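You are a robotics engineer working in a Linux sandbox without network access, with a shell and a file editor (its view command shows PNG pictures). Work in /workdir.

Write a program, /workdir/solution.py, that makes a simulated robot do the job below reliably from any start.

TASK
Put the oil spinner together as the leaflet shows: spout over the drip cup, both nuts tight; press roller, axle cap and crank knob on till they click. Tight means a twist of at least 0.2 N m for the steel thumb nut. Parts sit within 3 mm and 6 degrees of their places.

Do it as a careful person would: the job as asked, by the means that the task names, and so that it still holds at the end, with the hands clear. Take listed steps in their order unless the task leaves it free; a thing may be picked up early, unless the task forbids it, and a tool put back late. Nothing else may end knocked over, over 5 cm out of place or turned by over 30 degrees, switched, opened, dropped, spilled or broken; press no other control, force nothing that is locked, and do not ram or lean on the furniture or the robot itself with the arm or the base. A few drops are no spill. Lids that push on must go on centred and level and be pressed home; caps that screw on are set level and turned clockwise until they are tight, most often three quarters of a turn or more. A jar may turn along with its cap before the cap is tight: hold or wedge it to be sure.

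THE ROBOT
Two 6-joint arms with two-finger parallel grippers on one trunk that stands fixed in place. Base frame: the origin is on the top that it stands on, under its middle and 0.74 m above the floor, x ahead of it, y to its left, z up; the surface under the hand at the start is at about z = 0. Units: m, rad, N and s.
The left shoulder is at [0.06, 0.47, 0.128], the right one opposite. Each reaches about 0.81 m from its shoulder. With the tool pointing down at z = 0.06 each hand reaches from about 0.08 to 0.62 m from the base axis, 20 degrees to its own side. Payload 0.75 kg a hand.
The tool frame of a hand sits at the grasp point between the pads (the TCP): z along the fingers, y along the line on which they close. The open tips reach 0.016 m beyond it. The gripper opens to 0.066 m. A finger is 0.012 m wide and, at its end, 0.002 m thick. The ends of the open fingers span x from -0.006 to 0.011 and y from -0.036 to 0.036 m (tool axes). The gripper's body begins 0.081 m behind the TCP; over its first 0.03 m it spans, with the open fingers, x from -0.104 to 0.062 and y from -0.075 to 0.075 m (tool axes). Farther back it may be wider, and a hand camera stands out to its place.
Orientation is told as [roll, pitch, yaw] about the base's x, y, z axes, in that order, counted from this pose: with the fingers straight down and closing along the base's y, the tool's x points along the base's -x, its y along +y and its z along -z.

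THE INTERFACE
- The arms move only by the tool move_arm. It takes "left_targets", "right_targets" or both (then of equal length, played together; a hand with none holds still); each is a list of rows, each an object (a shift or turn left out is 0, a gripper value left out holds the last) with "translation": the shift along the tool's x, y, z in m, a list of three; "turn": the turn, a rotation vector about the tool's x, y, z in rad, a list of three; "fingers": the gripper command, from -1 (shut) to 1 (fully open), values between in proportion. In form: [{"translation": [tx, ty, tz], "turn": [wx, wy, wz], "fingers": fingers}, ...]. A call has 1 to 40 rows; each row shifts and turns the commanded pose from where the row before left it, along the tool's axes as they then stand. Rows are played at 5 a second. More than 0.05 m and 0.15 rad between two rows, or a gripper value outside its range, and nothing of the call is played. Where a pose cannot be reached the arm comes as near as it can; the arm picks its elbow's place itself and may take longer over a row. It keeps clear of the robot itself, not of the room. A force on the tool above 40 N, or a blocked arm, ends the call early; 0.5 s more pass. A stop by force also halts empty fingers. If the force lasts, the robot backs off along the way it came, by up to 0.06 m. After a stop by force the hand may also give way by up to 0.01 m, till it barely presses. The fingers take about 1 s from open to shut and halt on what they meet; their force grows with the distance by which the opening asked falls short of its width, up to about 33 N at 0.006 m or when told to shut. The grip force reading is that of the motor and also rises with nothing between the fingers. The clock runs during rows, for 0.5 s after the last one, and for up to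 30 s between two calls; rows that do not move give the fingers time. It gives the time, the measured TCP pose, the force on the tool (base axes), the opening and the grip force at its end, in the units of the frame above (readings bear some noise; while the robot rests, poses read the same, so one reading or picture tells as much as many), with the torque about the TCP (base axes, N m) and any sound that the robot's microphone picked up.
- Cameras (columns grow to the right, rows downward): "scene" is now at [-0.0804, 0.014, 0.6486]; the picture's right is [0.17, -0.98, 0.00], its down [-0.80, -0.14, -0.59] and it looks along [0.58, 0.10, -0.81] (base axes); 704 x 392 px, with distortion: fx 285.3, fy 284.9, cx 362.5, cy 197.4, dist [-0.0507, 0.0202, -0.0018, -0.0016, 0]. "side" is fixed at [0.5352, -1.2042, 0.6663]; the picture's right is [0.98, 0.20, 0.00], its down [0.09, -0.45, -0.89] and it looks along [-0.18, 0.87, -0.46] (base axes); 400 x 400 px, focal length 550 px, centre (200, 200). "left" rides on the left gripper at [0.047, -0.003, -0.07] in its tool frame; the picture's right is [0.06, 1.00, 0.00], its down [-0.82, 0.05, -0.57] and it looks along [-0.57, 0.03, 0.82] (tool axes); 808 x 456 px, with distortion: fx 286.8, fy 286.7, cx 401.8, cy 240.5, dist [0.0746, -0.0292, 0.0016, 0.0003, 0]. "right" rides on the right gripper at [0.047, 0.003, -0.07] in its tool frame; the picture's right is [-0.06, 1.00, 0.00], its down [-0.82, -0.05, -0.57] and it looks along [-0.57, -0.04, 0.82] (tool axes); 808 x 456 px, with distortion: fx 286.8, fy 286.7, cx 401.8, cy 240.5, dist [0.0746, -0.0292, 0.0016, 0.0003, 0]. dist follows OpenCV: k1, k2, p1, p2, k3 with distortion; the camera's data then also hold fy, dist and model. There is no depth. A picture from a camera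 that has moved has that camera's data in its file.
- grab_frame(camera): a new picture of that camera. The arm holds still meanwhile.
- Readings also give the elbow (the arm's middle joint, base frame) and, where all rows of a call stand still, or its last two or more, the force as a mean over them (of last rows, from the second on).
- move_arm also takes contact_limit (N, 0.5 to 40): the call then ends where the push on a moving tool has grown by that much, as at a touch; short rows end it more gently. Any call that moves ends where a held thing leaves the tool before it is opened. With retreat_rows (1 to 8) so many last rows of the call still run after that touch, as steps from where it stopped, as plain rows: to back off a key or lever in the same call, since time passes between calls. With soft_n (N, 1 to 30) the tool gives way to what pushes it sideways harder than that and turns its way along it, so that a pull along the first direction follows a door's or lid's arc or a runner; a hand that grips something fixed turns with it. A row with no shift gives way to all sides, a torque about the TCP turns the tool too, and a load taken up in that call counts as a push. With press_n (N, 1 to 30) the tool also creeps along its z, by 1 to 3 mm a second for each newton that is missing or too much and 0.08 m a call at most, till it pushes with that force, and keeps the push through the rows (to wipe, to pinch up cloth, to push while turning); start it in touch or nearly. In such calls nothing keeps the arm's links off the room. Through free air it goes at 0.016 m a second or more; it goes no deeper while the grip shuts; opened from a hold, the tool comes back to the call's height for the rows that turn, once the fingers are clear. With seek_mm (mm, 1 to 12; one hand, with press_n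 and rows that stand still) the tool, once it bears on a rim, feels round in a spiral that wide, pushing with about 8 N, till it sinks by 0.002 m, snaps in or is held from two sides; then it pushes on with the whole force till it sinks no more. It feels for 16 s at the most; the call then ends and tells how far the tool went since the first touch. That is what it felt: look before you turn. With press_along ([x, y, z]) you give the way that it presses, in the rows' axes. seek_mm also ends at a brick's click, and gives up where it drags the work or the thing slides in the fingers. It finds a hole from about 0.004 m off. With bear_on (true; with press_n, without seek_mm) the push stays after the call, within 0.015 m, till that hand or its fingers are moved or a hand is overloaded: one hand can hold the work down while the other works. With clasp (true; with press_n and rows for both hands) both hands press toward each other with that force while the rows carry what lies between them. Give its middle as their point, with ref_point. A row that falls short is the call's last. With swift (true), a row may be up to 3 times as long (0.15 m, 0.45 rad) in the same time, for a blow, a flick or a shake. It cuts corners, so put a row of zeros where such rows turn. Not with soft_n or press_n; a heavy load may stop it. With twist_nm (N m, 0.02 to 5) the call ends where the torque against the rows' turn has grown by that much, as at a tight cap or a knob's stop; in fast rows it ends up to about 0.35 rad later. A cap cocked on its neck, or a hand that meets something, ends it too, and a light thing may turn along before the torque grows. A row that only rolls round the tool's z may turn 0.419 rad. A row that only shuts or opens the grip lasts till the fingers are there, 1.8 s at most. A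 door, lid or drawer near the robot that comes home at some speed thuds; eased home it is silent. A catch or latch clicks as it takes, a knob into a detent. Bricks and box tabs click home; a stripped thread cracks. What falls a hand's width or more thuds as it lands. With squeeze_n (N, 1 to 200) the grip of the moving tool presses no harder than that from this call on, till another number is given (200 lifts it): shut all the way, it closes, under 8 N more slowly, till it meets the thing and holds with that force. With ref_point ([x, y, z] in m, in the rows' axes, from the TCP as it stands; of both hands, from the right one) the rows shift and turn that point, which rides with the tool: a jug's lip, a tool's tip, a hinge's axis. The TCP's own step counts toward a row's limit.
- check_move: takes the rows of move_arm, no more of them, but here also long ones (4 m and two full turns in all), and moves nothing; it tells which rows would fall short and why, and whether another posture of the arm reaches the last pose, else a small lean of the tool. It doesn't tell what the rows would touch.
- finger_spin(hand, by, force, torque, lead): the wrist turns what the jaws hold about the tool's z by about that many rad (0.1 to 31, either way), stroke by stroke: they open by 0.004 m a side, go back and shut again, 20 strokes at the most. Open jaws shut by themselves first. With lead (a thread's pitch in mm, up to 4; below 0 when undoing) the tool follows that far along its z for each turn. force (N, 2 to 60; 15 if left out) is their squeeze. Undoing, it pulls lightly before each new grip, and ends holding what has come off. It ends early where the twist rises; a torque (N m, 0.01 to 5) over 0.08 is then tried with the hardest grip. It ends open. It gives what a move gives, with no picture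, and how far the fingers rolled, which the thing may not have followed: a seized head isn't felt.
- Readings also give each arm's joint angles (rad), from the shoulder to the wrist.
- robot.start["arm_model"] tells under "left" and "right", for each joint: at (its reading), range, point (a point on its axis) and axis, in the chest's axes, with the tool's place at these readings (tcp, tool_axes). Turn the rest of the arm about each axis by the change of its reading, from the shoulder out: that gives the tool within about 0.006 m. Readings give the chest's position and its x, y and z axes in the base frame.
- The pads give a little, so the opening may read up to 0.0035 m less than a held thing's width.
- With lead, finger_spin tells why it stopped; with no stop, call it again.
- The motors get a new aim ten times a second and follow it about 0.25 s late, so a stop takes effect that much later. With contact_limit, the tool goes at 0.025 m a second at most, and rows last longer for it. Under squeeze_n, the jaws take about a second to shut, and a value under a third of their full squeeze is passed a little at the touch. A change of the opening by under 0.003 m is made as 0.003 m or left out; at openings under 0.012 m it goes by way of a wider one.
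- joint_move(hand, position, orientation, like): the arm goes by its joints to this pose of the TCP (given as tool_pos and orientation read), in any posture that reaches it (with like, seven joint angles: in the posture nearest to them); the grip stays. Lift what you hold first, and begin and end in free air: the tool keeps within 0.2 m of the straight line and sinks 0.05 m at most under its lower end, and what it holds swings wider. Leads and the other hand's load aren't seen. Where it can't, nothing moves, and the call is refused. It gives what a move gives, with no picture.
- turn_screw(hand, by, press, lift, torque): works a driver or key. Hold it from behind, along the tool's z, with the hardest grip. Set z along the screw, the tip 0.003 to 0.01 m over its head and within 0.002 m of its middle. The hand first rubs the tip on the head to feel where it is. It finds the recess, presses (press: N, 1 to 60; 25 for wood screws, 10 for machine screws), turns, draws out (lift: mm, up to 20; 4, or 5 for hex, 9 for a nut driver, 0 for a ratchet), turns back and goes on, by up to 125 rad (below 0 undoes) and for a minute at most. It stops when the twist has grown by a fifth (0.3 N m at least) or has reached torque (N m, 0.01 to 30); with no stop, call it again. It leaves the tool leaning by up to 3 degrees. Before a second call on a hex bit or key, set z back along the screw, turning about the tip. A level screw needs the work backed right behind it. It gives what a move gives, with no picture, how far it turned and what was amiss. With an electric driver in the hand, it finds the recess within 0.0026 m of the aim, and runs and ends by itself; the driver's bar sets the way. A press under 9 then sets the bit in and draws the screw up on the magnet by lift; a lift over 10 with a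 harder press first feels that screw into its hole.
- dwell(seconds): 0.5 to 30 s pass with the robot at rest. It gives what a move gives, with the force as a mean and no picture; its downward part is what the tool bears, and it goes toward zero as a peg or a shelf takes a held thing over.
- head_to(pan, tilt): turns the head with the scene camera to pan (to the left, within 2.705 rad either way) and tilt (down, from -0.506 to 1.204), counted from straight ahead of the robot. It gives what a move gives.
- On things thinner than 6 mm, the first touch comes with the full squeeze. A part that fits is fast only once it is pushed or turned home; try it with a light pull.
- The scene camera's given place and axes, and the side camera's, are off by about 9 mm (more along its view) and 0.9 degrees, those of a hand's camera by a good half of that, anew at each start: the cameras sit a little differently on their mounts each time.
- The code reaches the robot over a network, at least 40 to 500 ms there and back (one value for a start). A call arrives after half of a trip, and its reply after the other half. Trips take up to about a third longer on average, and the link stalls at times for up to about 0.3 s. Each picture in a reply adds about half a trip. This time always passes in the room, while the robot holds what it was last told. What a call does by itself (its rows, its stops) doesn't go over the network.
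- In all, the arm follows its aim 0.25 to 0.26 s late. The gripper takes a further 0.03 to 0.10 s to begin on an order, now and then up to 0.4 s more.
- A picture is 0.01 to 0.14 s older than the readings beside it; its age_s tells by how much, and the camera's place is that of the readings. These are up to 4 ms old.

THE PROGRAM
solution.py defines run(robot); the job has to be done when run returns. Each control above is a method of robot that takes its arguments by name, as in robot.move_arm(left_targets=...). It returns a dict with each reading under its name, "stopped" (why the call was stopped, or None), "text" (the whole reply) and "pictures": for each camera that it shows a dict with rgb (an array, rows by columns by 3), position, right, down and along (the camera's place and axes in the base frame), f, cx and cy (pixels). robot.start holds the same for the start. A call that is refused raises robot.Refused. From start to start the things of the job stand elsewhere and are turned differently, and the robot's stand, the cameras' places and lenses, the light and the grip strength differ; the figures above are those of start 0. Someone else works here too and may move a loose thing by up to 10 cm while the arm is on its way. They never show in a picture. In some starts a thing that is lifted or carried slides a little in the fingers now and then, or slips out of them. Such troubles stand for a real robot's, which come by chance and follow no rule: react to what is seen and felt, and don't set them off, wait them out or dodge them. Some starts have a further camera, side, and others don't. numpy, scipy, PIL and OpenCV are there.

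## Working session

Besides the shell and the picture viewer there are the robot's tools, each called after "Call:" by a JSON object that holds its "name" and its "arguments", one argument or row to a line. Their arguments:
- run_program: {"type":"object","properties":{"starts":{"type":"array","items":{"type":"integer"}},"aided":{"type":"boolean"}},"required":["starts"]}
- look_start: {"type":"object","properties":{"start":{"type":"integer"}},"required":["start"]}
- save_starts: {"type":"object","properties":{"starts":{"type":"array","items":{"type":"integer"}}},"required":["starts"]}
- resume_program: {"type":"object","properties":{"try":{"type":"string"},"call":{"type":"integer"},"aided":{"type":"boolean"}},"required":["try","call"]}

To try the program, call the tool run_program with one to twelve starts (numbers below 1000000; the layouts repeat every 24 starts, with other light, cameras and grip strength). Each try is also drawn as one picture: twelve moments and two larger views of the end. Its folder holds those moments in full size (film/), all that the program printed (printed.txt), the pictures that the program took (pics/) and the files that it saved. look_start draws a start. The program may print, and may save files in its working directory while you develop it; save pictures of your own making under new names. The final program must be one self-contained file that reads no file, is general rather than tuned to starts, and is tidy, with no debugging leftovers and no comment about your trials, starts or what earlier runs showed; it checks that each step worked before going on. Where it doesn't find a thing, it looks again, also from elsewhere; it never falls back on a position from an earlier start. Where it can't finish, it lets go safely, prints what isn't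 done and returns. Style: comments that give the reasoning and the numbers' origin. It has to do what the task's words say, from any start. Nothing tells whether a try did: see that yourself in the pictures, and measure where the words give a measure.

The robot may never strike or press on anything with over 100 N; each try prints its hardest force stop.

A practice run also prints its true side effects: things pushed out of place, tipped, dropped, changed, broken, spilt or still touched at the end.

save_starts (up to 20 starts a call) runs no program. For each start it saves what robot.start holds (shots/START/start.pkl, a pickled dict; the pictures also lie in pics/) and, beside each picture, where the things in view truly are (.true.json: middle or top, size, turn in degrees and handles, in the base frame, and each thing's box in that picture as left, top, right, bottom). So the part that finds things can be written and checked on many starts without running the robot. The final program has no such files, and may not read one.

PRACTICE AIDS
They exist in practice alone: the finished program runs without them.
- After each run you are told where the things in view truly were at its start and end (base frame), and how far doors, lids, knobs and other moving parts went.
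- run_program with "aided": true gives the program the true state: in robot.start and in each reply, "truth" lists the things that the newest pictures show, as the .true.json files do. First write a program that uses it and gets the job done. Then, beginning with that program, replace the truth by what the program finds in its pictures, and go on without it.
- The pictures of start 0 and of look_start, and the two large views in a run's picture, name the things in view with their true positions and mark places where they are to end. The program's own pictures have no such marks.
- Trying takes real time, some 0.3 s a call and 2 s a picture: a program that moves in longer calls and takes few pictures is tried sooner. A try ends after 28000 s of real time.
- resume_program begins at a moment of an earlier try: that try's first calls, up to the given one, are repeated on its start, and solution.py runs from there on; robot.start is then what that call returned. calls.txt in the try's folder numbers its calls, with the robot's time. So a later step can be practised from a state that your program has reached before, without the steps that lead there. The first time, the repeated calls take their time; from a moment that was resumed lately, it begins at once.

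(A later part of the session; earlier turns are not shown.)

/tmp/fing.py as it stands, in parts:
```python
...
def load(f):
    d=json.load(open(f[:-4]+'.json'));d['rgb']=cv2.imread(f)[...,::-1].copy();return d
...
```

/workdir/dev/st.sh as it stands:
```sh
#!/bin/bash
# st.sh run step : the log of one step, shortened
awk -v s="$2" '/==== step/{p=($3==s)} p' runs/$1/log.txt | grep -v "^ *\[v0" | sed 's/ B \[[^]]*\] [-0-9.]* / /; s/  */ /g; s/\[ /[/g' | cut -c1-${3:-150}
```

```bash
cd /workdir; ls shots pics | head -40; ls runs/045_start56 | head -30; ls runs/045_start56/pics | wc -l
```

```text
pics:

shots:
0
1
10
11
2
3
4
5
6
7
8
9
calls.txt
film
film.png
hunt0346.pkl
hunt0366.pkl
hunt0388.pkl
log.txt
pics
printed.txt
solution.py
state00.pkl
state01.pkl
state02.pkl
state03.pkl
state04.pkl
state05.pkl
state06.pkl
state07.pkl
state08.pkl
state09.pkl
state10.pkl
state11.pkl
state12.pkl
state13.pkl
state14.pkl
v0071_000.jpg
v0073_001.jpg
v0075_002.jpg
v0083_003.jpg
v0157_004.jpg
432
```

```bash
cd /workdir; cat src/d_find.py
```

```text
# ---------------------------------------------------------------- finding things

# The bounds of each colour's tint (see View.tint), from pictures of the parts in many lights.
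COLOURS = {"green": [(-1.2, -0.6, -0.5), (0.3, -0.15, -0.08)], "blue": [(-1.2, -0.6, 0.15), (0.3, -0.1, 0.8)],
           "red": [(-1.2, 0.68, -0.35), (0.3, 1.6, 0.1)], "orange": [(-1.2, 0.33, -1.2), (0.3, 0.75, -0.25)],
           "tan": [(-0.7, 0.08, -0.5), (0.6, 0.32, -0.14)], "yellow": [(-1.4, 0.05, -3), (0.3, 0.4, -0.5)],
           "black": [(-3, -0.06, -0.06), (-0.55, 0.06, 0.06)], "white": [(0, -0.05, -0.08), (0.9, 0.06, 0.05)],
           "steel": [(-0.65, -0.05, -0.05), (0.4, 0.05, 0.05)]}

# The table is mapped from straight above, at the heights where the parts have their top edges.
CELL = 2 * MM
MAP_X, MAP_Y = np.arange(-0.02, 0.72, CELL), np.arange(-0.62, 0.68, CELL)
MAP_LEVELS = np.array([12, 26, 42, 80]) * MM
CONVINCING = 0.3    # the merit from which a thing counts as seen
CERTAIN = 0.55      # and the one that shadows and other things do not reach
FALL_RANGE = 0.13   # how far from under the hand a fallen part is looked for in every pose
LENIENT = 3.5       # how much more the colour of a thing that is expected may differ: shadows and reflections


@dataclass(eq=False)
class Thing:
    part: Part
    pose: np.ndarray         # in the room while it is loose, in the tool's frame while held, else in the base's
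    merit: float = 1.0       # how well the pictures bear it out, from 0 to 1
    oriented: bool = True    # false until its mark has been seen
    sure: bool = False       # whether it has been found again, beyond doubt, where a near view had missed it

    @property
    def middle(self):
        return apply(self.pose, (0, 0, self.part.height / 2))

    @property
    def lean(self):
        return round(lean_of(self.pose) / LYING) * LYING

    @property
    def askew(self):
        """Whether it leans on something, so that its lean is only roughly known."""
        return abs(lean_of(self.pose) - self.lean) > 1.5 * DEG

    @property
    def bottom(self):
        return apply(self.pose, self.part.body.cloud)[:, Z].min()


def likeness(tint, colour, slack=1.0):
    low, high = np.float32(COLOURS[colour])
    beyond = np.maximum(np.maximum((low - tint) / np.float32([slack, 1, 1]), tint - high), 0)    # shadows darken
    return np.exp(-((beyond / np.float32([0.15, 0.05, 0.05]) / slack) ** 2).sum(-1))


class Map:
    """The views' tints, projected onto one level and blended; near and steep views count most."""

    def __init__(self, views, level, screen=None):
        points = np.column_stack(grid(MAP_X[::4], MAP_Y[::4], [level]))
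        fine = np.stack(np.meshgrid(np.arange(len(MAP_Y)) / 4, np.arange(len(MAP_X)) / 4), -1).astype(np.float32)
        total, weights = 0, 1e-3
        for view in views:
            eye, local = view.pose[:3, 3], apply(inv(view.pose), points)
            weight = view.shows(local) * ((eye[Z] - level) / length(local) ** 2) ** 3
            if screen:
                weight[weight > 0] *= ~screen.hides(eye, points[weight > 0])
            coarse = np.c_[view.project(local), weight].reshape(len(MAP_X[::4]), -1, 3).astype(np.float32)
            coarse[..., 2] = cv2.erode(coarse[..., 2], np.ones((3, 3)))
            coarse = cv2.remap(coarse, fine, None, cv2.INTER_LINEAR, borderMode=cv2.BORDER_REPLICATE)
            total = total + coarse[..., 2:] * cv2.remap(view.tint, coarse[..., :2].copy(), None, cv2.INTER_LINEAR)
            weights = weights + coarse[..., 2:]
        self.tint = total / weights

    @cached_property
    def edges(self):
        """The products of the slopes, scaled so that a clear edge gives 1 across itself and 0 along itself."""
        x, y = np.gradient(self.tint, axis=(0, 1))
        products = np.array([(x * x).sum(-1), 2 * (x * y).sum(-1), (y * y).sum(-1)])
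        return products / (products[0] + products[2] + 0.04 ** 2)

    @staticmethod
    def mean_over(image, points, weights=1.0):
        """For each cell, the mean of the image over the points laid out round that cell."""
        cells = np.round(points[:, :2] / CELL).astype(int)
        half = abs(cells).max()
        kernel = np.zeros((2 * half + 1, 2 * half + 1), np.float32)
        np.add.at(kernel, tuple((cells + half).T), weights / len(points))
        return cv2.filter2D(image, -1, kernel, borderType=cv2.BORDER_CONSTANT)

    def filled(self, face, colour, poses):
        """For each cell, how much of the face has the colour in the best of the poses, and which pose that is."""
        coloured = likeness(self.tint, colour)
        scores = [self.mean_over(coloured, apply(pose, face)) for pose in poses]
        return np.max(scores, 0), np.argmax(scores, 0)

    def outlined(self, body):
        """For each cell, how much of the upright body's outline lies along edges."""
        points, tangents = body.outline(np.array([0, 0, 9.0]), 2 / CELL)
        x, y, _ = tangents.T
        return sum(self.mean_over(image, points, weights) for image, weights in zip(self.edges, (y * y, -x * y, x * x)))


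def peaks(scores, count):
    """The highest cells that lie 20 mm apart, if they come near the best: their indices and their shifts."""
    scores = cv2.GaussianBlur(scores, (0, 0), 1)
    scores = scores * (scores >= cv2.dilate(scores, np.ones((21, 21))))
    cells = [np.unravel_index(k, scores.shape) for k in np.argsort(-scores, None)[:count]]
    return [(cell, shift(MAP_X[cell[0]], MAP_Y[cell[1]])) for cell in cells if scores[cell] > max(0.6 * scores.max(), 0.1)]


def nearest_views(views, point, count):
    """The views that show the point largest and from most nearly above."""
    views = [view for view in views if view.shows(apply(inv(view.pose), [point]))[0]]
    return sorted(views, key=lambda view: length(view.pose[:3, 3] - point) ** 2 / (view.pose[Z, 3] - point[Z]))[:count]


def merit_of(view, part, found, others, slack):
    """How far a fit is borne out by edges and colour, from 0 to 1; it is less where little of the part shows."""
    eye, face = view.pose[:3, 3], apply(found.pose, part.face)
    face = apply(inv(view.pose), face[~others.joined([(part.body, found.pose)]).hides(eye, face)])
    colours = likeness(view.sample(view.tint, view.project(face[view.shows(face)])), part.colour, slack)
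    whole = len(part.body.outline(apply(inv(found.pose), eye), view.density(found.pose))[0])
    return found.support * colours.sum() / (len(colours) + 1) * min(found.count / min(0.6 * whole, 60), 1)


def weigh(view, thing, others, doubt, slack=LENIENT, height=0.2):
    """The thing as one view shows it, when its place is known to within doubt, and its height as given (mm)."""
    part = thing.part
    has_heading = part is BAR or thing.lean == LYING
    yaws = span(-1, 1, 0.34) * (4 if part is BAR else 12) * DEG if has_heading else [0]
    x, y, yaw = grid(*[span(-doubt, doubt, doubt / 6) * MM] * 2, yaws)
    pose = view.best_motion(part.body, thing.pose, about(thing.middle, shift(x, y) @ spin(Z, yaw)), others)
    spread = (2, 2, 2, 4, 4, 1.5) if thing.askew else (0.01, 0.01, 5 if has_heading else 0.01, 4, 4, height)
    found = fit([view], part.body, pose, spread, others, reach=4)
    return Thing(part, found.pose, merit_of(view, part, found, others, slack), thing.oriented)


def mark_outlines(thing, mark, turns, eye, density, others):
    """What the eye would see of the thing's mark after each of the turns: points, tangents, the turn's number."""
    part, found = thing.part, []
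    for number, pose in enumerate(thing.pose @ turns):
        points, tangents = mark.outline(apply(inv(pose), eye), density)
        found.append(np.c_[apply(pose, points), tangents @ pose[:3, :3].T, np.full(len(points), number)])
    found = np.vstack(found)
    found = found[~others.joined([(part.body, thing.pose)]).hides(eye, found[:, :3])]
    return found[:, :3], found[:, 3:6], found[:, 6].astype(int)


def edge_votes(view, thing, others):
    """For each of the thing's turns: above 0 if its mark would lie on edges, below if it would lie on none."""
    part, density = thing.part, view.density(thing.pose)
    points, tangents, numbers = mark_outlines(thing, part.mark, part.turns, view.pose[:3, 3], density, others)
    shown = view.shows(apply(inv(view.pose), points))
    pixels, normals = view.trace(points[shown], tangents[shown])
    whole = len(part.mark.outline(np.array([0, 0, -1.0]), density)[0])
    return np.bincount(numbers[shown], view.contrast(view.tones, pixels, 1.5 * normals) - 0.7, len(part.turns)) / whole


def hole_votes(view, thing, others):
    """For each end of a push-on part: up to 1 if it is darker in the middle, down to -1 if it is plain.

    The logs of brightness differ by 0.5 and more at a hole, by under 0.05 at a plain end. A part that was fitted
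    the wrong way round is off by up to 3 mm along its axis, so the hole is looked for at several places.
    """
    votes, eye = np.zeros(2), view.pose[:3, 3]
    places = shift(*grid([-MM, 0, MM], [-MM, 0, MM], span(-2, 3, 1) * MM))
    probes = apply(places, np.vstack([ring(1.3 * MM, 0, 8)[0], ring(6.2 * MM, 0, 16)[0]])).reshape(-1, 3)
    for end, pose in enumerate(thing.pose @ thing.part.turns):
        local, facing = apply(inv(view.pose) @ pose, probes), unit(pose[:3, 3] - eye) @ pose[:3, Z]
        if facing > 0.25 and view.shows(local).all() and not others.hides(eye, apply(pose, probes)).any():
            light = view.sample(view.tint[..., 0], view.project(local)).reshape(len(places), -1)
            darker = (np.percentile(light[:, 8:], 10, axis=1) - light[:, :8].mean(1)).max()
            width = 7 * MM * facing * view.focal[0] / length(pose[:3, 3] - eye)    # of the hole, in pixels
            votes[end] = min(width / 6, 1) ** 2 * np.clip(darker / 0.2 - 1, -1, 1)
    return votes


def orient(thing, views, others):
    """Turns the thing so that its mark lies where the views show it. Gives the turns that are still open."""
    part, votes, sights = thing.part, [np.zeros(len(thing.part.turns))], [None]
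    for view in views:
        seen = weigh(view, thing, others, 3)
        if seen.merit > CONVINCING:
            votes.append((hole_votes if part.mark is HOLE else edge_votes)(view, seen, others))
            sights.append((view, seen))
    scores = np.sum(votes, 0)
    best = scores.argmax()
    turns = inv(part.turns[best]) @ part.turns
    rivals = (length(step_of(turns)[:, :3]) > 25 * DEG) & (scores > scores[best] - 0.25)
    # Where a mark may be at any angle, not seeing it elsewhere does not tell just where it is.
    thing.pose, thing.oriented = thing.pose @ part.turns[best], not rivals.any() and (len(turns) == 2 or scores[best] > 0.1)
    note("orient", part.name, np.array(votes)[1:, best], scores[length(step_of(turns)[:, :3]) > 25 * DEG].max())
    clearest = sights[np.array(votes)[:, best].argmax()]
    if thing.oriented and clearest and part.turns is ANY_YAW:
        view, seen = clearest
        thing.pose = fit([view], part.body, seen.pose @ part.turns[best], (0.01, 0.01, 2, 1, 1, 0.5), others, reach=3).pose
    return np.vstack([EYE[None], turns[rivals]])


def overlap(one, other):
    """Whether two things would be in the same place."""
    plans = [cKDTree(apply(thing.pose, thing.part.body.cloud)[:, :2]) for thing in (one, other)]
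    return min(plans[0].query(other.middle[:2])[0], plans[1].query(one.middle[:2])[0]) < 9 * MM


def find(parts, views, known, screen, tumbled):
    """Things for as many of the parts as the views show, apart from the known bodies (body, pose).

    Colour and outline on the map propose places; fitting the part to the best views of each decides.
    """
    maps, others, proposals = {}, Body().joined(known), []
    taken = cKDTree(np.vstack([apply(pose, body.cloud) for body, pose in known]))
    free = taken.query(np.column_stack(grid(MAP_X[::2], MAP_Y[::2], [0.012])), distance_upper_bound=8 * MM)[0] > 1
    free = cv2.resize(free.reshape(len(MAP_X[::2]), -1).astype(np.float32), (len(MAP_Y), len(MAP_X)))
    for part in dict.fromkeys(parts):
        for lean in part.rests[:2 if part in tumbled else 1]:
            yaws = np.arange(0, 180, 7.5 if part is BAR else 20) if part is BAR or lean == LYING else np.zeros(1)
            poses = spin(Z, yaws * DEG) @ part.resting(lean)
            level = abs(MAP_LEVELS - apply(poses[0], part.face)[:, Z].max() + 3 * MM).argmin()
            if level not in maps:
                maps[level] = Map(views, MAP_LEVELS[level], screen)
            scores, which = maps[level].filled(part.face, part.colour, poses)
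            if len(poses) == 1:
                scores *= maps[level].outlined(part.body)
            for cell, place in peaks(scores * free, 5):
                thing = Thing(part, place @ poses[which[cell]], oriented=part.mark is None)
                seen = sorted((weigh(view, thing, others, 7, 1) for view in nearest_views(views, thing.middle, 3)),
                              key=lambda thing: -thing.merit)
                if seen:
                    seen[0].merit = np.mean([thing.merit for thing in seen[:2]])
                    proposals.append(seen[0])
    found, wanted = [], list(parts)
    for thing in sorted(proposals, key=lambda thing: -thing.merit):
        if thing.merit > CONVINCING and thing.part in wanted and not any(overlap(thing, other) for other in found):
            wanted.remove(thing.part)
            found.append(thing)
    return found


def rests_near(part, known, screen, near):
    """The ways in which a fallen part could rest on the known bodies: turns about its centre, and places for each.

    At each place and turn it is lowered till it touches; it would stay where no slight turn lets it sink further.
    """
    cell, step = (3 * MM, 15 * DEG) if part.radius < 20 * MM else (6 * MM, 11.25 * DEG)
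    count, margin = int(FALL_RANGE / cell), int(length(part.body.cloud - part.centre).max() / cell) + 1
    points = np.vstack([apply(pose, body.surface(0.7 * cell)) for body, pose in known])
    cells = np.round((points - near)[:, :2] / cell).astype(int)
    inside = (abs(cells) <= count + margin).all(1)
    ground = np.zeros((2 * (count + margin) + 1,) * 2, np.float32)
    np.maximum.at(ground, tuple(cells[inside].T + count + margin), points[inside, Z])
    shifted = sliding_window_view(ground, (2 * count + 1,) * 2)
    x, y = grid(*[np.arange(-count, count + 1) * cell] * 2)
    in_the_open = ~screen.hides(near + (0, 0, 9), np.c_[near[X] + x, near[Y] + y, 0 * x])
    # Upside down, the other parts look the same or cannot be taken.
    leans = np.array([spin(Z, way) @ spin(Y, lean) @ spin(Z, -way)
                      for lean in span(0, UPTURNED if part in (CUP, NUT) else LYING, step)
                      for way in np.linspace(0, 2 * np.pi, int(2 * np.pi * np.sin(lean) / step) + 1, endpoint=False)])
    alike = leans[:, :3, Z] @ leans[:, :3, Z].T > np.cos(1.5 * step)
    for yaw in np.arange(0, 180, 7.5 if part is BAR else 180) * DEG:
        turns, heights = leans @ spin(Z, yaw) @ shift(*-part.centre), []
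        for cloud in apply(turns, part.body.cloud).astype(np.float32):
            under = shifted[tuple(np.round(cloud[:, :2] / cell).astype(int).T + margin)]
            heights.append((under - cloud[:, Z, None, None]).max(0).ravel())
        heights = np.array(heights)
        for turn, height, neighbours in zip(turns, heights, alike):
            stays = in_the_open & (height < heights[neighbours].min(0) + 0.3 * MM)
            if stays.any():
                yield turn, np.c_[near[X] + x, near[Y] + y, height][stays]


def rate_rests(part, views, rests):
    """The poses of the rests, sorted by the contrast along their outline and the colour within it."""
    blur, rated = 1.2 if part.radius < 20 * MM else 2.5, []
    images = [(cv2.GaussianBlur(view.tones, (0, 0), blur), likeness(view.tint, part.colour, 2)) for view in views]
    for turn, places in rests:
        typical, poses, scores = shift(*places.mean(0)) @ turn, shift(*places.T) @ turn, []
        for view, (tones, colour) in zip(views, images):
            eye, face = apply(inv(typical), view.pose[:3, 3]), part.face[::len(part.face) // 40 + 1]
            points, tangents = (some[::len(some) // 40 + 1] for some in part.body.outline(eye, view.density(typical)))
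            normals = view.trace(apply(typical, points), tangents @ turn[:3, :3].T)[1]
            outline, inside = (view.project(apply(inv(view.pose) @ poses, some))
                               for some in (points, face[~part.body.hides(eye, face)]))
            coloured = view.sample(colour, inside).sum(1) / (inside.shape[1] + 1)
            scores.append(coloured * view.contrast(tones, outline, 1.5 * blur * normals).mean(1))
        scores = np.sort(scores, 0)[-3:].mean(0)    # it may be hidden in the other views
        rated += [(scores[k], poses[k]) for k in np.argsort(-scores)[:8]]
    return [pose for _, pose in sorted(rated, key=lambda rest: -rest[0])]


def find_fallen(part, views, known, screen, near):
    """The part, in whatever pose it has come to rest near a point, as a list of one thing or none."""
    others, tried, found = screen.joined(known), [], []

    def fitted(pose, spread, bonus=0.0):
        pose = fit(views, part.body, pose, spread, others, reach=9, pivot=shift(*apply(pose, part.centre))).pose
        merits = [merit_of(view, part, fit([view], part.body, pose, (0.3, 0.3, 0.3, 1, 1, 1), others, reach=3), others, 2)
                  for view in views]
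        note("      rest", np.mean(sorted(merits)[-3:]) + bonus, apply(pose, (0, 0, part.height / 2)) / MM, lean_of(pose) / DEG, bonus, np.array(merits))
        return Thing(part, pose, np.mean(sorted(merits)[-3:]) + bonus, part.mark is None)

    for pose in rate_rests(part, views, rests_near(part, known, screen, near)):
        face = apply(pose, part.face)
        if len(tried) < 20 and all(tree.query(face)[0].max() > 3 * MM + part.radius / 12 for tree in tried):
            tried.append(cKDTree(face))
            found.append(fitted(pose, (8, 8, 8, 5, 5, 5)))
            if not Thing(part, pose).askew:    # the likelier rest, whose lean and height are known exactly
                found.append(fitted(pose, (0.01, 0.01, 8, 5, 5, 0.3), 0.08))
    return sorted((thing for thing in found if thing.merit > CONVINCING + 0.1), key=lambda thing: -thing.merit)[:1]


def find_base(view, body):
    """The best fit of the base, with what is fitted to it, to a green plate in the view."""
    poses, plate = spin(Z, np.arange(0, 360, 10) * DEG), Body(BASE.shapes[0][0]).surface(6 * MM)
    scores, which = Map([view], 12 * MM).filled(plate, "green", poses)
    x, y, yaw = grid(*[span(-18, 18, 3) * MM] * 2, span(-9, 9, 1.5) * DEG)
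    fits = [Fit(EYE, 0.0, 0, EYE)]
    for cell, place in peaks(scores, 2):
        middle = apply(place @ poses[which[cell]], plate.mean(0))
        for turn in HEADINGS[::6]:    # the plate's plan alone hardly tells its sides apart
            pose = about(middle, spin(Z, turn)) @ place @ poses[which[cell]]
            pose = view.best_motion(body, pose, about(middle, shift(x, y) @ spin(Z, yaw)), blur=1.5)
            fits.append(fit([view], body, pose, (0.7, 0.7, 5, 15, 15, 8), reach=6))
    note("base fits", np.array([f.support for f in fits]))
    return max(fits, key=lambda found: found.support)


def find_leaflet(view):
    """The leaflet, which faces the robot: the place of its sheet that is bright inside and has the table before it."""
    x, y = grid(span(0.3, 0.66, 0.004), span(-0.3, 0.3, 0.006))
    along, across = grid(span(4, 304, 20) * MM, span(-204, 204, 34) * MM)
    inside = apply(SHEET.pose, np.c_[along, across, 0 * along])
    border = inside[(along < 5 * MM) | ((abs(across) > 200 * MM) & (along < 0.09))]
    outside = border + np.where(border[:, :1] < 5 * MM, (-10 * MM, 0, -8 * MM), np.sign(border * (0, 1, 0)) * 14 * MM)
    light = [view.sample(view.tint[..., 0], view.project(apply(inv(view.pose) @ shift(x, y), points))) for points in (border, outside)]
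    best = np.clip(light[0] - light[1], -0.3, 0.3).mean(1).argmax()
    return shift(x[best], y[best])
```

```bash
cd /workdir; ls -lt dev | head -40; cat dev/off.py; ls -lt /tmp/*.py | head -20
```

```text
total 200
-rw-r--r-- 1 agent agent  808 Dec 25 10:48 ins.py
-rw-r--r-- 1 agent agent 1170 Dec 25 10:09 tilts.py
-rw-r--r-- 1 agent agent 6083 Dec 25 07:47 z_job.py
-rw-r--r-- 1 agent agent 1220 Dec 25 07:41 z_stop.py
-rw-r--r-- 1 agent agent  649 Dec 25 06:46 slips.py
-rw-r--r-- 1 agent agent 1232 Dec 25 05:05 z_note.py
-rw-r--r-- 1 agent agent  894 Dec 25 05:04 measset.py
-rw-r--r-- 1 agent agent  885 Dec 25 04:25 stats.py
-rw-r--r-- 1 agent agent 1142 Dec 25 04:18 z_probe.py
-rw-r--r-- 1 agent agent 2055 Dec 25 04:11 pinset.py
-rwxr-xr-x 1 agent agent  233 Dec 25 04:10 vs.sh
-rwxr-xr-x 1 agent agent  332 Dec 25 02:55 sum.sh
-rwxr-xr-x 1 agent agent  217 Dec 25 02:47 st.sh
-rwxr-xr-x 1 agent agent  278 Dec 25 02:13 mk.sh
-rw-r--r-- 1 agent agent 2097 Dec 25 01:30 basetest.py
-rw-r--r-- 1 agent agent 1452 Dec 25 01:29 off.py
-rw-r--r-- 1 agent agent 1507 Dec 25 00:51 z_twist.py
-rw-r--r-- 1 agent agent 1795 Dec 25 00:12 plantest.py
-rw-r--r-- 1 agent agent  883 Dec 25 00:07 z_kp.py
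-rw-r--r-- 1 agent agent 1484 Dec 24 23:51 findtest.py
-rw-r--r-- 1 agent agent 1492 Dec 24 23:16 z_nut.py
-rw-r--r-- 1 agent agent 1162 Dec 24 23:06 pv.py
-rw-r--r-- 1 agent agent 1567 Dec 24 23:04 z_touch.py
-rw-r--r-- 1 agent agent 1385 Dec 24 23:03 crops.py
-rw-r--r-- 1 agent agent 2307 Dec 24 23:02 ba2.py
-rw-r--r-- 1 agent agent 1861 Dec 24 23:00 ba1.py
-rw-r--r-- 1 agent agent  511 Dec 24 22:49 mont.py
-rw-r--r-- 1 agent agent  500 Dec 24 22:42 sweeps.py
-rw-r--r-- 1 agent agent 1880 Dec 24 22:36 z_sweep.py
-rw-r--r-- 1 agent agent  703 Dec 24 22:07 plotsteps.py
-rw-r--r-- 1 agent agent 3591 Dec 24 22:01 parts0.py
-rw-r--r-- 1 agent agent 1911 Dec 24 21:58 armfit3.py
-rw-r--r-- 1 agent agent  613 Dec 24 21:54 hyst.py
-rw-r--r-- 1 agent agent 2723 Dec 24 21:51 fing2.py
-rw-r--r-- 1 agent agent  715 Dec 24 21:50 armfit2.py
-rw-r--r-- 1 agent agent 1108 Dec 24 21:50 fing.py
-rw-r--r-- 1 agent agent 3437 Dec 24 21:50 track.py
-rw-r--r-- 1 agent agent 1524 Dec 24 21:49 fitbase2.py
-rw-r--r-- 1 agent agent 4895 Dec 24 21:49 shape.py
"""Offline helpers: load a run's state and pictures."""
import sys,json,glob,re,os,pickle;sys.path.insert(0,'/workdir')
os.chdir('/tmp')
import solution as S
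from solution import *
U6=np.repeat([DEG,MM],3)
def load(f):
    d=json.load(open(f[:-4]+'.json'));d['rgb']=cv2.imread(f)[...,::-1].copy();return d
class R:
    start={};Refused=Exception
def state(run,k): return S.restore(R(),f'/workdir/runs/{run}/state{k:02d}.pkl')[0]
def pics(run):
    """grab_frame call number -> file"""
    calls=[int(l.split()[0]) for l in open(f'/workdir/runs/{run}/calls.txt') if 'grab_frame' in l]
    fs=sorted((f for f in glob.glob(f'/workdir/runs/{run}/pics/*.png') if not f.split('/')[-1].startswith('000')),key=lambda f:int(f.split('/')[-1].split('_')[0]))
    assert len(calls)==len(fs),(len(calls),len(fs))
    return dict(zip(calls,fs))
def view_of(job,f,opening):
    arm=job.arms[0 if 'left' in f.split('/')[-1] else 1]
    v=View(load(f),opening);v.angles=angles_for(inv(arm.shoulder)@v.read@inv(arm.read_mount))[0];arm.place_view(v);return v
def draw(view,items,scale=2,gamma=0.7):
    im=cv2.resize(((view.rgb.clip(0,255)/255)**gamma*255).astype(np.uint8)[...,::-1],None,fx=scale,fy=scale,interpolation=cv2.INTER_CUBIC)
    for k,(body,pose,*o) in enumerate(items):
        for q in view.outline(body,pose,*o)[1]:
            cv2.circle(im,tuple(np.round((q+.5)*scale-.5).astype(int).tolist()),1,[(0,0,255),(0,255,0),(255,0,255)][k%3],-1)
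    return im
-rw-r--r-- 1 agent agent   56 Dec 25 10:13 /tmp/z_cfg.py
-rw-r--r-- 1 agent agent  455 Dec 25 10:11 /tmp/e5.py
-rw-r--r-- 1 agent agent  667 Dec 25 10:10 /tmp/t4.py
-rw-r--r-- 1 agent agent 2218 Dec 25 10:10 /tmp/e4.py
-rw-r--r-- 1 agent agent  339 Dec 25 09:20 /tmp/e3.py
-rw-r--r-- 1 agent agent 3719 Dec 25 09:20 /tmp/e2.py
-rw-r--r-- 1 agent agent  604 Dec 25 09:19 /tmp/t3.py
-rw-r--r-- 1 agent agent  637 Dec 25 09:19 /tmp/t2.py
-rw-r--r-- 1 agent agent 8025 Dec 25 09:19 /tmp/e1.py
-rw-r--r-- 1 agent agent  858 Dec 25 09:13 /tmp/t1.py
-rw-r--r-- 1 agent agent 1821 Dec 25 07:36 /tmp/a.py
-rw-r--r-- 1 agent agent  546 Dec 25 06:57 /tmp/cup3.py
-rw-r--r-- 1 agent agent 1947 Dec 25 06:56 /tmp/refit.py
-rw-r--r-- 1 agent agent 1559 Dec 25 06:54 /tmp/meas2.py
-rw-r--r-- 1 agent agent 1946 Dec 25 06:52 /tmp/cupfit.py
-rw-r--r-- 1 agent agent 1869 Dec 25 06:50 /tmp/cupset.py
-rw-r--r-- 1 agent agent 1977 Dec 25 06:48 /tmp/hole2.py
-rw-r--r-- 1 agent agent 1326 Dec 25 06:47 /tmp/holeset.py
-rw-r--r-- 1 agent agent  952 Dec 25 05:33 /tmp/arcs2.py
-rw-r--r-- 1 agent agent  516 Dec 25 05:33 /tmp/arcs.py
```

```bash
cd /workdir; cat dev/plantest.py; python - <<'E'
import json,glob
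for s in range(12):
    f=glob.glob(f'/workdir/shots/{s}/pics/*scene*.true.json')+glob.glob(f'/workdir/shots/{s}/*scene*.true.json')
    d=json.load(open(f[0]))
    ts=d if isinstance(d,list) else d.get('things',d)
    print(s,' '.join(f"{t['name'].split()[-1][:4]}({t['centre'][0]:.2f},{t['centre'][1]:.2f}"+(f",{t['yaw']:.0f}" if 'base' in t['name'] else '')+")" for t in ts))
E
```

```text
import sys,time,pickle,json,glob
sys.path.insert(0,'/workdir')
import solution
from solution import *
def truths(s):
    seen={}
    for f in sorted(glob.glob(f'/workdir/shots/{s}/pics/*.true.json')):
        d=json.load(open(f));ts=d if isinstance(d,list) else d.get('things',d)
        for t in ts: seen[(t['name'],tuple(t['centre']))]=t
    return list(seen.values())
class R:
    def __init__(s,k): s.start=pickle.load(open(f'/workdir/shots/{k}/start.pkl','rb'))
class Fake(Job):
    def take(s,thing,move,lift):
        a=thing.pose@move.grasp;s.txt+=f" {move.arm.side[0]}{np.arctan2(-a[2,0],-a[2,2])/DEG:.0f}"
        s.loose.remove(thing);move.arm.held=Load(thing.part,inv(move.grasp))
    def set_down(s,arm,target=None):
        s.loose.append(Thing(arm.held.part,target));s.txt+=f"[{arm.held.part.name.split()[-1]} {target[0,3]:.2f},{target[1,3]:.2f}]";arm.held=None;return s.loose[-1]
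if __name__=='__main__':
  for s in map(int,sys.argv[1:]):
    b=Fake(R(s));b.base,b.leaflet,b.loose=layout(truths(s));b.txt='pre:';t0=time.time();later=[]
    solution.note=lambda *a: later.append(f'{a[1].split()[-1]} {a[2]:.1f}') if a[0] in('later','chain') and a[2]>(3.5 if a[0]=='later' else 6) else None
    b.make_way();t1=time.time();later.append('||')
    for step in STEPS:
        seat=b.seat_of(step);b.txt+=' | '+step.part.name.split()[-1]+':'
        th=min([t for t in b.loose if t.part is step.part],key=lambda t:length(t.middle-(b.base@seat)[:3,3]),default=None)
        if th is None: b.txt+=' unseen'
        else:
            try: b.bring(th,step).arm.held=None
            except Mishap: b.txt+=' NONE';b.loose.remove(th) if th in b.loose else None
        b.fitted.append(Thing(step.part,seat))
    print(s,f'{t1-t0:.0f}+{time.time()-t1:.0f}s',b.txt,'\n     ',later,flush=True)
0 base(0.33,0.03,-88) cup(0.21,-0.33) bush(0.09,-0.23) drum(0.56,0.29) bask(0.28,0.30) lid(0.27,0.48) slee(0.13,-0.09) slee(0.34,-0.26) bar(0.28,-0.17) whee(0.50,-0.38) nut(0.11,-0.17) nut(0.47,-0.03) roll(0.45,-0.22) cap(0.51,-0.24) knob(0.41,0.23) leaf(0.63,-0.01)
1 base(0.25,0.00,-90) cup(0.23,-0.21) bush(0.37,-0.38) drum(0.46,0.35) bask(0.23,0.24) lid(0.50,0.54) slee(0.46,-0.22) slee(0.49,-0.14) bar(0.58,-0.39) whee(0.09,-0.33) nut(0.49,0.07) nut(0.30,-0.30) roll(0.42,0.00) cap(0.43,-0.17) knob(0.27,0.40) leaf(0.63,-0.01)
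2 base(0.33,0.05,-90) cup(0.22,-0.14) bush(0.17,-0.34) drum(0.58,0.32) bask(0.23,0.28) lid(0.57,0.54) slee(0.27,-0.35) slee(0.17,-0.28) bar(0.43,-0.31) whee(0.42,-0.18) nut(0.15,0.05) nut(0.05,-0.22) roll(0.48,-0.08) cap(0.21,-0.34) knob(0.38,0.24) leaf(0.63,-0.01)
3 base(0.33,-0.05,-90) cup(0.40,-0.36) bush(0.23,-0.48) drum(0.58,0.34) bask(0.13,0.06) lid(0.38,0.39) slee(0.17,-0.37) slee(0.21,-0.38) bar(0.50,-0.33) whee(0.42,-0.52) nut(0.20,-0.07) nut(0.29,-0.23) roll(0.48,-0.14) cap(0.33,-0.32) knob(0.14,0.34) leaf(0.63,-0.11)
4 base(0.23,0.05,-90) cup(0.00,-0.33) bush(0.43,-0.30) drum(0.40,0.32) bask(0.20,0.29) lid(0.40,0.51) slee(0.20,-0.35) slee(0.04,-0.14) bar(0.36,-0.23) whee(0.24,-0.19) nut(0.28,-0.28) nut(0.17,-0.30) roll(0.27,-0.33) cap(0.06,-0.29) knob(0.38,0.12) leaf(0.53,-0.01)
5 base(0.24,0.03,-20) cup(0.23,-0.25) bush(0.40,-0.28) drum(0.56,0.35) bask(0.28,0.26) lid(0.23,0.49) slee(0.11,-0.27) slee(0.17,-0.18) bar(0.47,-0.24) whee(0.37,-0.17) nut(0.17,-0.38) nut(0.34,-0.42) roll(0.49,0.08) cap(0.12,-0.34) knob(0.42,0.30) leaf(0.63,-0.01)
6 base(0.34,0.02,-88) cup(0.16,0.03) bush(0.22,-0.37) drum(0.47,0.31) bask(0.24,0.30) lid(0.47,0.54) slee(0.49,0.00) slee(0.18,-0.05) bar(0.51,-0.36) whee(0.36,-0.18) nut(0.28,-0.17) nut(0.28,-0.29) roll(0.29,-0.34) cap(0.30,-0.44) knob(0.63,0.36) leaf(0.63,-0.01)
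7 base(0.29,0.03,90) cup(0.04,-0.12) bush(0.16,-0.04) drum(0.47,0.35) bask(0.19,0.31) lid(0.30,0.48) slee(0.52,-0.29) slee(0.19,-0.30) bar(0.52,-0.35) whee(0.38,-0.20) nut(0.03,-0.20) nut(0.49,-0.41) roll(0.30,-0.35) cap(0.45,-0.01) knob(0.43,0.51) leaf(0.63,-0.01)
8 base(0.34,0.03,-89) cup(0.47,-0.26) bush(0.27,-0.33) drum(0.52,0.31) bask(0.33,0.26) lid(0.28,0.51) slee(0.04,-0.12) slee(0.35,-0.30) bar(0.57,-0.37) whee(0.26,-0.18) nut(0.47,-0.16) nut(0.45,-0.38) roll(0.48,-0.05) cap(0.20,-0.31) knob(0.46,0.53) leaf(0.63,-0.01)
9 base(0.40,0.07,-82) cup(0.11,-0.07) bush(0.25,-0.04) drum(0.57,0.31) bask(0.18,0.21) lid(0.31,0.48) slee(0.42,-0.16) slee(0.24,-0.11) bar(0.20,-0.33) whee(0.41,-0.23) nut(0.31,-0.27) nut(0.52,-0.28) roll(0.37,-0.35) cap(0.17,-0.20) knob(0.48,0.44) leaf(0.63,-0.01)
10 base(0.38,-0.02,2) cup(0.09,-0.21) bush(0.61,-0.29) drum(0.48,0.32) bask(0.28,0.26) lid(0.27,0.49) slee(0.50,-0.34) slee(0.15,-0.15) bar(0.53,-0.40) whee(0.40,-0.24) nut(0.31,-0.34) nut(0.25,-0.47) roll(0.20,-0.19) cap(0.21,-0.13) knob(0.61,0.42) leaf(0.63,-0.01)
11 base(0.28,0.05,-90) cup(0.43,-0.29) bush(0.31,-0.11) drum(0.39,0.30) bask(0.06,0.17) lid(0.43,0.50) slee(0.08,-0.02) slee(0.39,-0.36) bar(0.44,-0.09) whee(0.31,-0.19) nut(0.23,-0.21) nut(0.07,-0.14) roll(0.14,-0.27) cap(0.37,-0.42) knob(0.44,0.15) leaf(0.58,-0.01)
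```

```bash
cd /workdir; dev/st.sh 045_start58 9 170 | grep -v "^ rest" | grep -v "^stroke\|regrip\|wring\|settle" | head -120
```

```text
==== step 9 call 359 time 764.50 cpu 84.22
chain thumb nut 14.47 [('right', np.int64(4)), ('left', np.int64(9))]
move thumb nut right False -0.00
 T [-111.67 -1.08 165. ] tilt 0 yaw 87.00 [0.158, 0.172] 
measure thumb nut 0.85 [0.11 -0.41 0.03]
 T [-111.67 -1.08 165. ] tilt 0 yaw 87.00 [0.158, 0.172] 
measure thumb nut 0.67 [0.27 -0.05 0.03]
gripped thumb nut 24.60 33.20
 T [-111.67 -1.08 165. ] tilt 0 yaw 87.00 [0.158, 0.172] 
 T [-148.76 -490.08 7. ] tilt 0 yaw -97.00 [0.0, 0.014] inhand err [0.3 -0.85 -0.05]
grip thumb nut 0.81 128 [0. 0.03 0. -0.33 -0.03 -0.2 ] free 0.81 [0.82 1.46 -0.01 0.62 -0.01 -0.72]
 >> 367 move_arm stopped in row 6 (right hand): the held thing left the tool
MISHAP stopped in row 6 (right hand): the held thing left the tool; the commanded pose is now the measured one 
 T [-111.67 -1.08 165. ] tilt 0 yaw 87.00 [0.158, 0.172] 
spot 0.65 0.65
 T [-111.67 -1.08 165. ] tilt 0 yaw 87.00 [0.158, 0.172] 
 T [-111.67 -1.08 165. ] tilt 0 yaw 87.00 [0.158, 0.172] 
base 0.72 485 [-0.04 -0.13 0.23 -0.03] 0.33
 T [-111.67 -1.08 165. ] tilt 0 yaw 87.00 [0.158, 0.172] 
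 T [-111.67 -1.08 165. ] tilt 0 yaw 87.00 [0.158, 0.172] 
 T [-111.67 -1.08 165. ] tilt 0 yaw 87.00 [0.158, 0.172] 
 T [-111.67 -1.08 165. ] tilt 0 yaw 87.00 [0.158, 0.172] 
 T [-111.67 -1.08 165. ] tilt 0 yaw 87.00 [0.158, 0.172] 
dumped hunt 388
 TRUE steel thumb nut [268. 19. 165.] tilt 0 [0.158, 0.172]
 TRUE steel thumb nut [244. -466. 7.] tilt 0 [0.0, 0.014]
sighted thumb nut 0.87 [0.24 -0.47 0.01] 0.00 False
chain thumb nut 17.01 [('right', np.int64(2)), ('left', np.int64(9))]
move thumb nut right False -20.00
 T [-111.67 -1.08 165. ] tilt 0 yaw 87.00 [0.158, 0.172] 
measure thumb nut 0.89 [1.18 0.75 0.02]
 T [-111.67 -1.08 165. ] tilt 0 yaw 87.00 [0.158, 0.172] 
measure thumb nut 0.78 [0.29 -0.12 0.04]
gripped thumb nut 24.30 32.50
 T [-111.67 -1.08 165. ] tilt 0 yaw 87.00 [0.158, 0.172] 
 T [-152.62 -485.94 7. ] tilt 0 yaw -135.00 [0.0, 0.014] inhand err [-0.93 -1.67 0.05]
grip thumb nut 0.67 137 [0.01 -0.08 0.02 0.59 -0.07 -0.08] free 0.69 [0.37 -1.02 0.15 -0.46 -0.03 0.67]
 T [-111.67 -1.08 165. ] tilt 0 yaw 87.00 [0.158, 0.172] 
 T [-291.62 -196.92 60. ] tilt 1 yaw -90.00 [0.053, 0.067] inhand err [1. -3.03 -0.11]
slip? thumb nut 0.69 1.26 [-0.13 -1.62 -0.06 1.05 0.18 -1.45] 24.30 votes 142 34 27 13
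 T [-111.67 -1.08 165. ] tilt 0 yaw 87.00 [0.158, 0.172] 
measure thumb nut 0.93 [-0.56 0.92 0.02]
chain thumb nut 3.96 [('left', np.int64(9))]
move thumb nut left True 37.00
 T [-111.67 -1.08 165. ] tilt 0 yaw 87.00 [0.158, 0.172] 
measure thumb nut 0.78 [-0.78 -2.76 0.08]
 T [-111.67 -1.08 165. ] tilt 0 yaw 87.00 [0.158, 0.172] 
measure thumb nut 0.67 [-0.55 -0.7 0.18]
gripped thumb nut 25.00 32.60
 T [-111.67 -1.08 165. ] tilt 0 yaw 87.00 [0.158, 0.172] 
 T [-291.65 -197.92 7. ] tilt 0 yaw -89.00 [0.0, 0.014] inhand err [1.89 0.34 -0.29]
grip thumb nut 0.86 141 [0.01 -0.19 -0.06 0.25 -0.13 -0.31] free 0.89 [0.07 -0.38 -0.04 0.13 0.03 -0.41]
 >> 411 move_arm stopped in row 6 (left hand): the held thing left the tool
MISHAP stopped in row 6 (left hand): the held thing left the tool; the commanded pose is now the measured one 
 T [-111.67 -1.08 165. ] tilt 0 yaw 87.00 [0.158, 0.172] 
spot 0.65 0.65
 T [-111.67 -1.08 165. ] tilt 0 yaw 87.00 [0.158, 0.172] 
 T [-111.67 -1.08 165. ] tilt 0 yaw 87.00 [0.158, 0.172] 
base 0.74 492 [-0.06 -0.1 0.25 -0.02] 0.39
 T [-111.67 -1.08 165. ] tilt 0 yaw 87.00 [0.158, 0.172] 
 T [-111.67 -1.08 165. ] tilt 0 yaw 87.00 [0.158, 0.172] 
 T [-111.67 -1.08 165. ] tilt 0 yaw 87.00 [0.158, 0.172] 
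 T [-111.67 -1.08 165. ] tilt 0 yaw 87.00 [0.158, 0.172] 
 T [-111.67 -1.08 165. ] tilt 0 yaw 87.00 [0.158, 0.172] 
dumped hunt 434
 TRUE steel thumb nut [268. 19. 165.] tilt 0 [0.158, 0.172]
 TRUE steel thumb nut [68. -162. 7.] tilt 180 [0.0, 0.014]
sighted thumb nut 0.84 [0.06 -0.16 0.01] 180.00 False
chain thumb nut 35.39 [('right', np.int64(23)), ('right', np.int64(1)), ('left', np.int64(9))]
move thumb nut right False 60.00
 T [-111.67 -1.08 165. ] tilt 0 yaw 87.00 [0.158, 0.172] 
measure thumb nut 0.54 [-2.12 0.84 -0.12]
 T [-111.67 -1.08 165. ] tilt 0 yaw 87.00 [0.158, 0.172] 
measure thumb nut 0.53 [-4.43 0.78 -0.43]
gripped thumb nut 0.00 25.80
MISHAP the fingers did not shut on the thumb nut 
 T [-111.67 -1.08 165. ] tilt 0 yaw 87.00 [0.158, 0.172] 
spot 0.66 0.66
 T [-111.67 -1.08 165. ] tilt 0 yaw 87.00 [0.158, 0.172] 
 T [-111.67 -1.08 165. ] tilt 0 yaw 87.00 [0.158, 0.172] 
base 0.73 494 [0.02 -0.23 0.03 -0.26] 0.24
chain thumb nut 35.38 [('right', np.int64(23)), ('right', np.int64(1)), ('left', np.int64(9))]
move thumb nut right False 60.00
 T [-111.67 -1.08 165. ] tilt 0 yaw 87.00 [0.158, 0.172] 
measure thumb nut 0.16 [7.95 1.17 0. ]
MISHAP the thumb nut is no longer where it was 
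 T [-111.67 -1.08 165. ] tilt 0 yaw 87.00 [0.158, 0.172] 
spot 0.65 0.65
 T [-111.67 -1.08 165. ] tilt 0 yaw 87.00 [0.158, 0.172] 
 T [-111.67 -1.08 165. ] tilt 0 yaw 87.00 [0.158, 0.172] 
base 0.74 491 [-0.03 -0.04 0.06 -0.07] 0.12
 T [-111.67 -1.08 165. ] tilt 0 yaw 87.00 [0.158, 0.172] 
 T [-111.67 -1.08 165. ] tilt 0 yaw 87.00 [0.158, 0.172] 
 T [-111.67 -1.08 165. ] tilt 0 yaw 87.00 [0.158, 0.172] 
 T [-111.67 -1.08 165. ] tilt 0 yaw 87.00 [0.158, 0.172] 
 T [-111.67 -1.08 165. ] tilt 0 yaw 87.00 [0.158, 0.172] 
dumped hunt 475
 TRUE steel thumb nut [268. 19. 165.] tilt 0 [0.158, 0.172]
 TRUE steel thumb nut [78. -161. 7.] tilt 180 [0.0, 0.014]
sighted thumb nut 0.79 [0.07 -0.16 0.01] 180.00 False
chain thumb nut 34.90 [('right', np.int64(17)), ('right', np.int64(0)), ('left', np.int64(9))]
move thumb nut right False -35.00
 T [-111.67 -1.08 165. ] tilt 0 yaw 87.00 [0.158, 0.172] 
measure thumb nut 0.68 [0.89 1.53 -0.03]
 T [-111.67 -1.08 165. ] tilt 0 yaw 87.00 [0.158, 0.172] 
measure thumb nut 0.76 [0.01 0.22 -0.13]
gripped thumb nut 24.30 33.40
 T [-111.67 -1.08 165. ] tilt 0 yaw 87.00 [0.158, 0.172] 
 T [-307.81 -173.34 7. ] tilt 180 yaw 176.00 [0.0, 0.014] inhand err [0.16 -2.45 0.22]
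grip thumb nut 0.64 210 [0.01 -0.06 0.04 -0.27 0.12 -0.05] free 0.65 [0.79 -1.68 0.6 0.02 -0.07 -0.13]
 >> 482 move_arm stopped in row 6 (right hand): the held thing left the tool
MISHAP stopped in row 6 (right hand): the held thing left the tool; the commanded pose is now the measured one 
 T [-111.67 -1.08 165. ] tilt 0 yaw 87.00 [0.158, 0.172] 
spot 0.66 0.66
 T [-111.67 -1.08 165. ] tilt 0 yaw 87.00 [0.158, 0.172] 
 T [-111.67 -1.08 165. ] tilt 0 yaw 87.00 [0.158, 0.172] 
base 0.75 481 [-0.09 -0.14 0.31 -0.14] 0.50
 T [-111.67 -1.08 165. ] tilt 0 yaw 87.00 [0.158, 0.172] 
 T [-111.67 -1.08 165. ] tilt 0 yaw 87.00 [0.158, 0.172] 
 T [-111.67 -1.08 165. ] tilt 0 yaw 87.00 [0.158, 0.172] 
```

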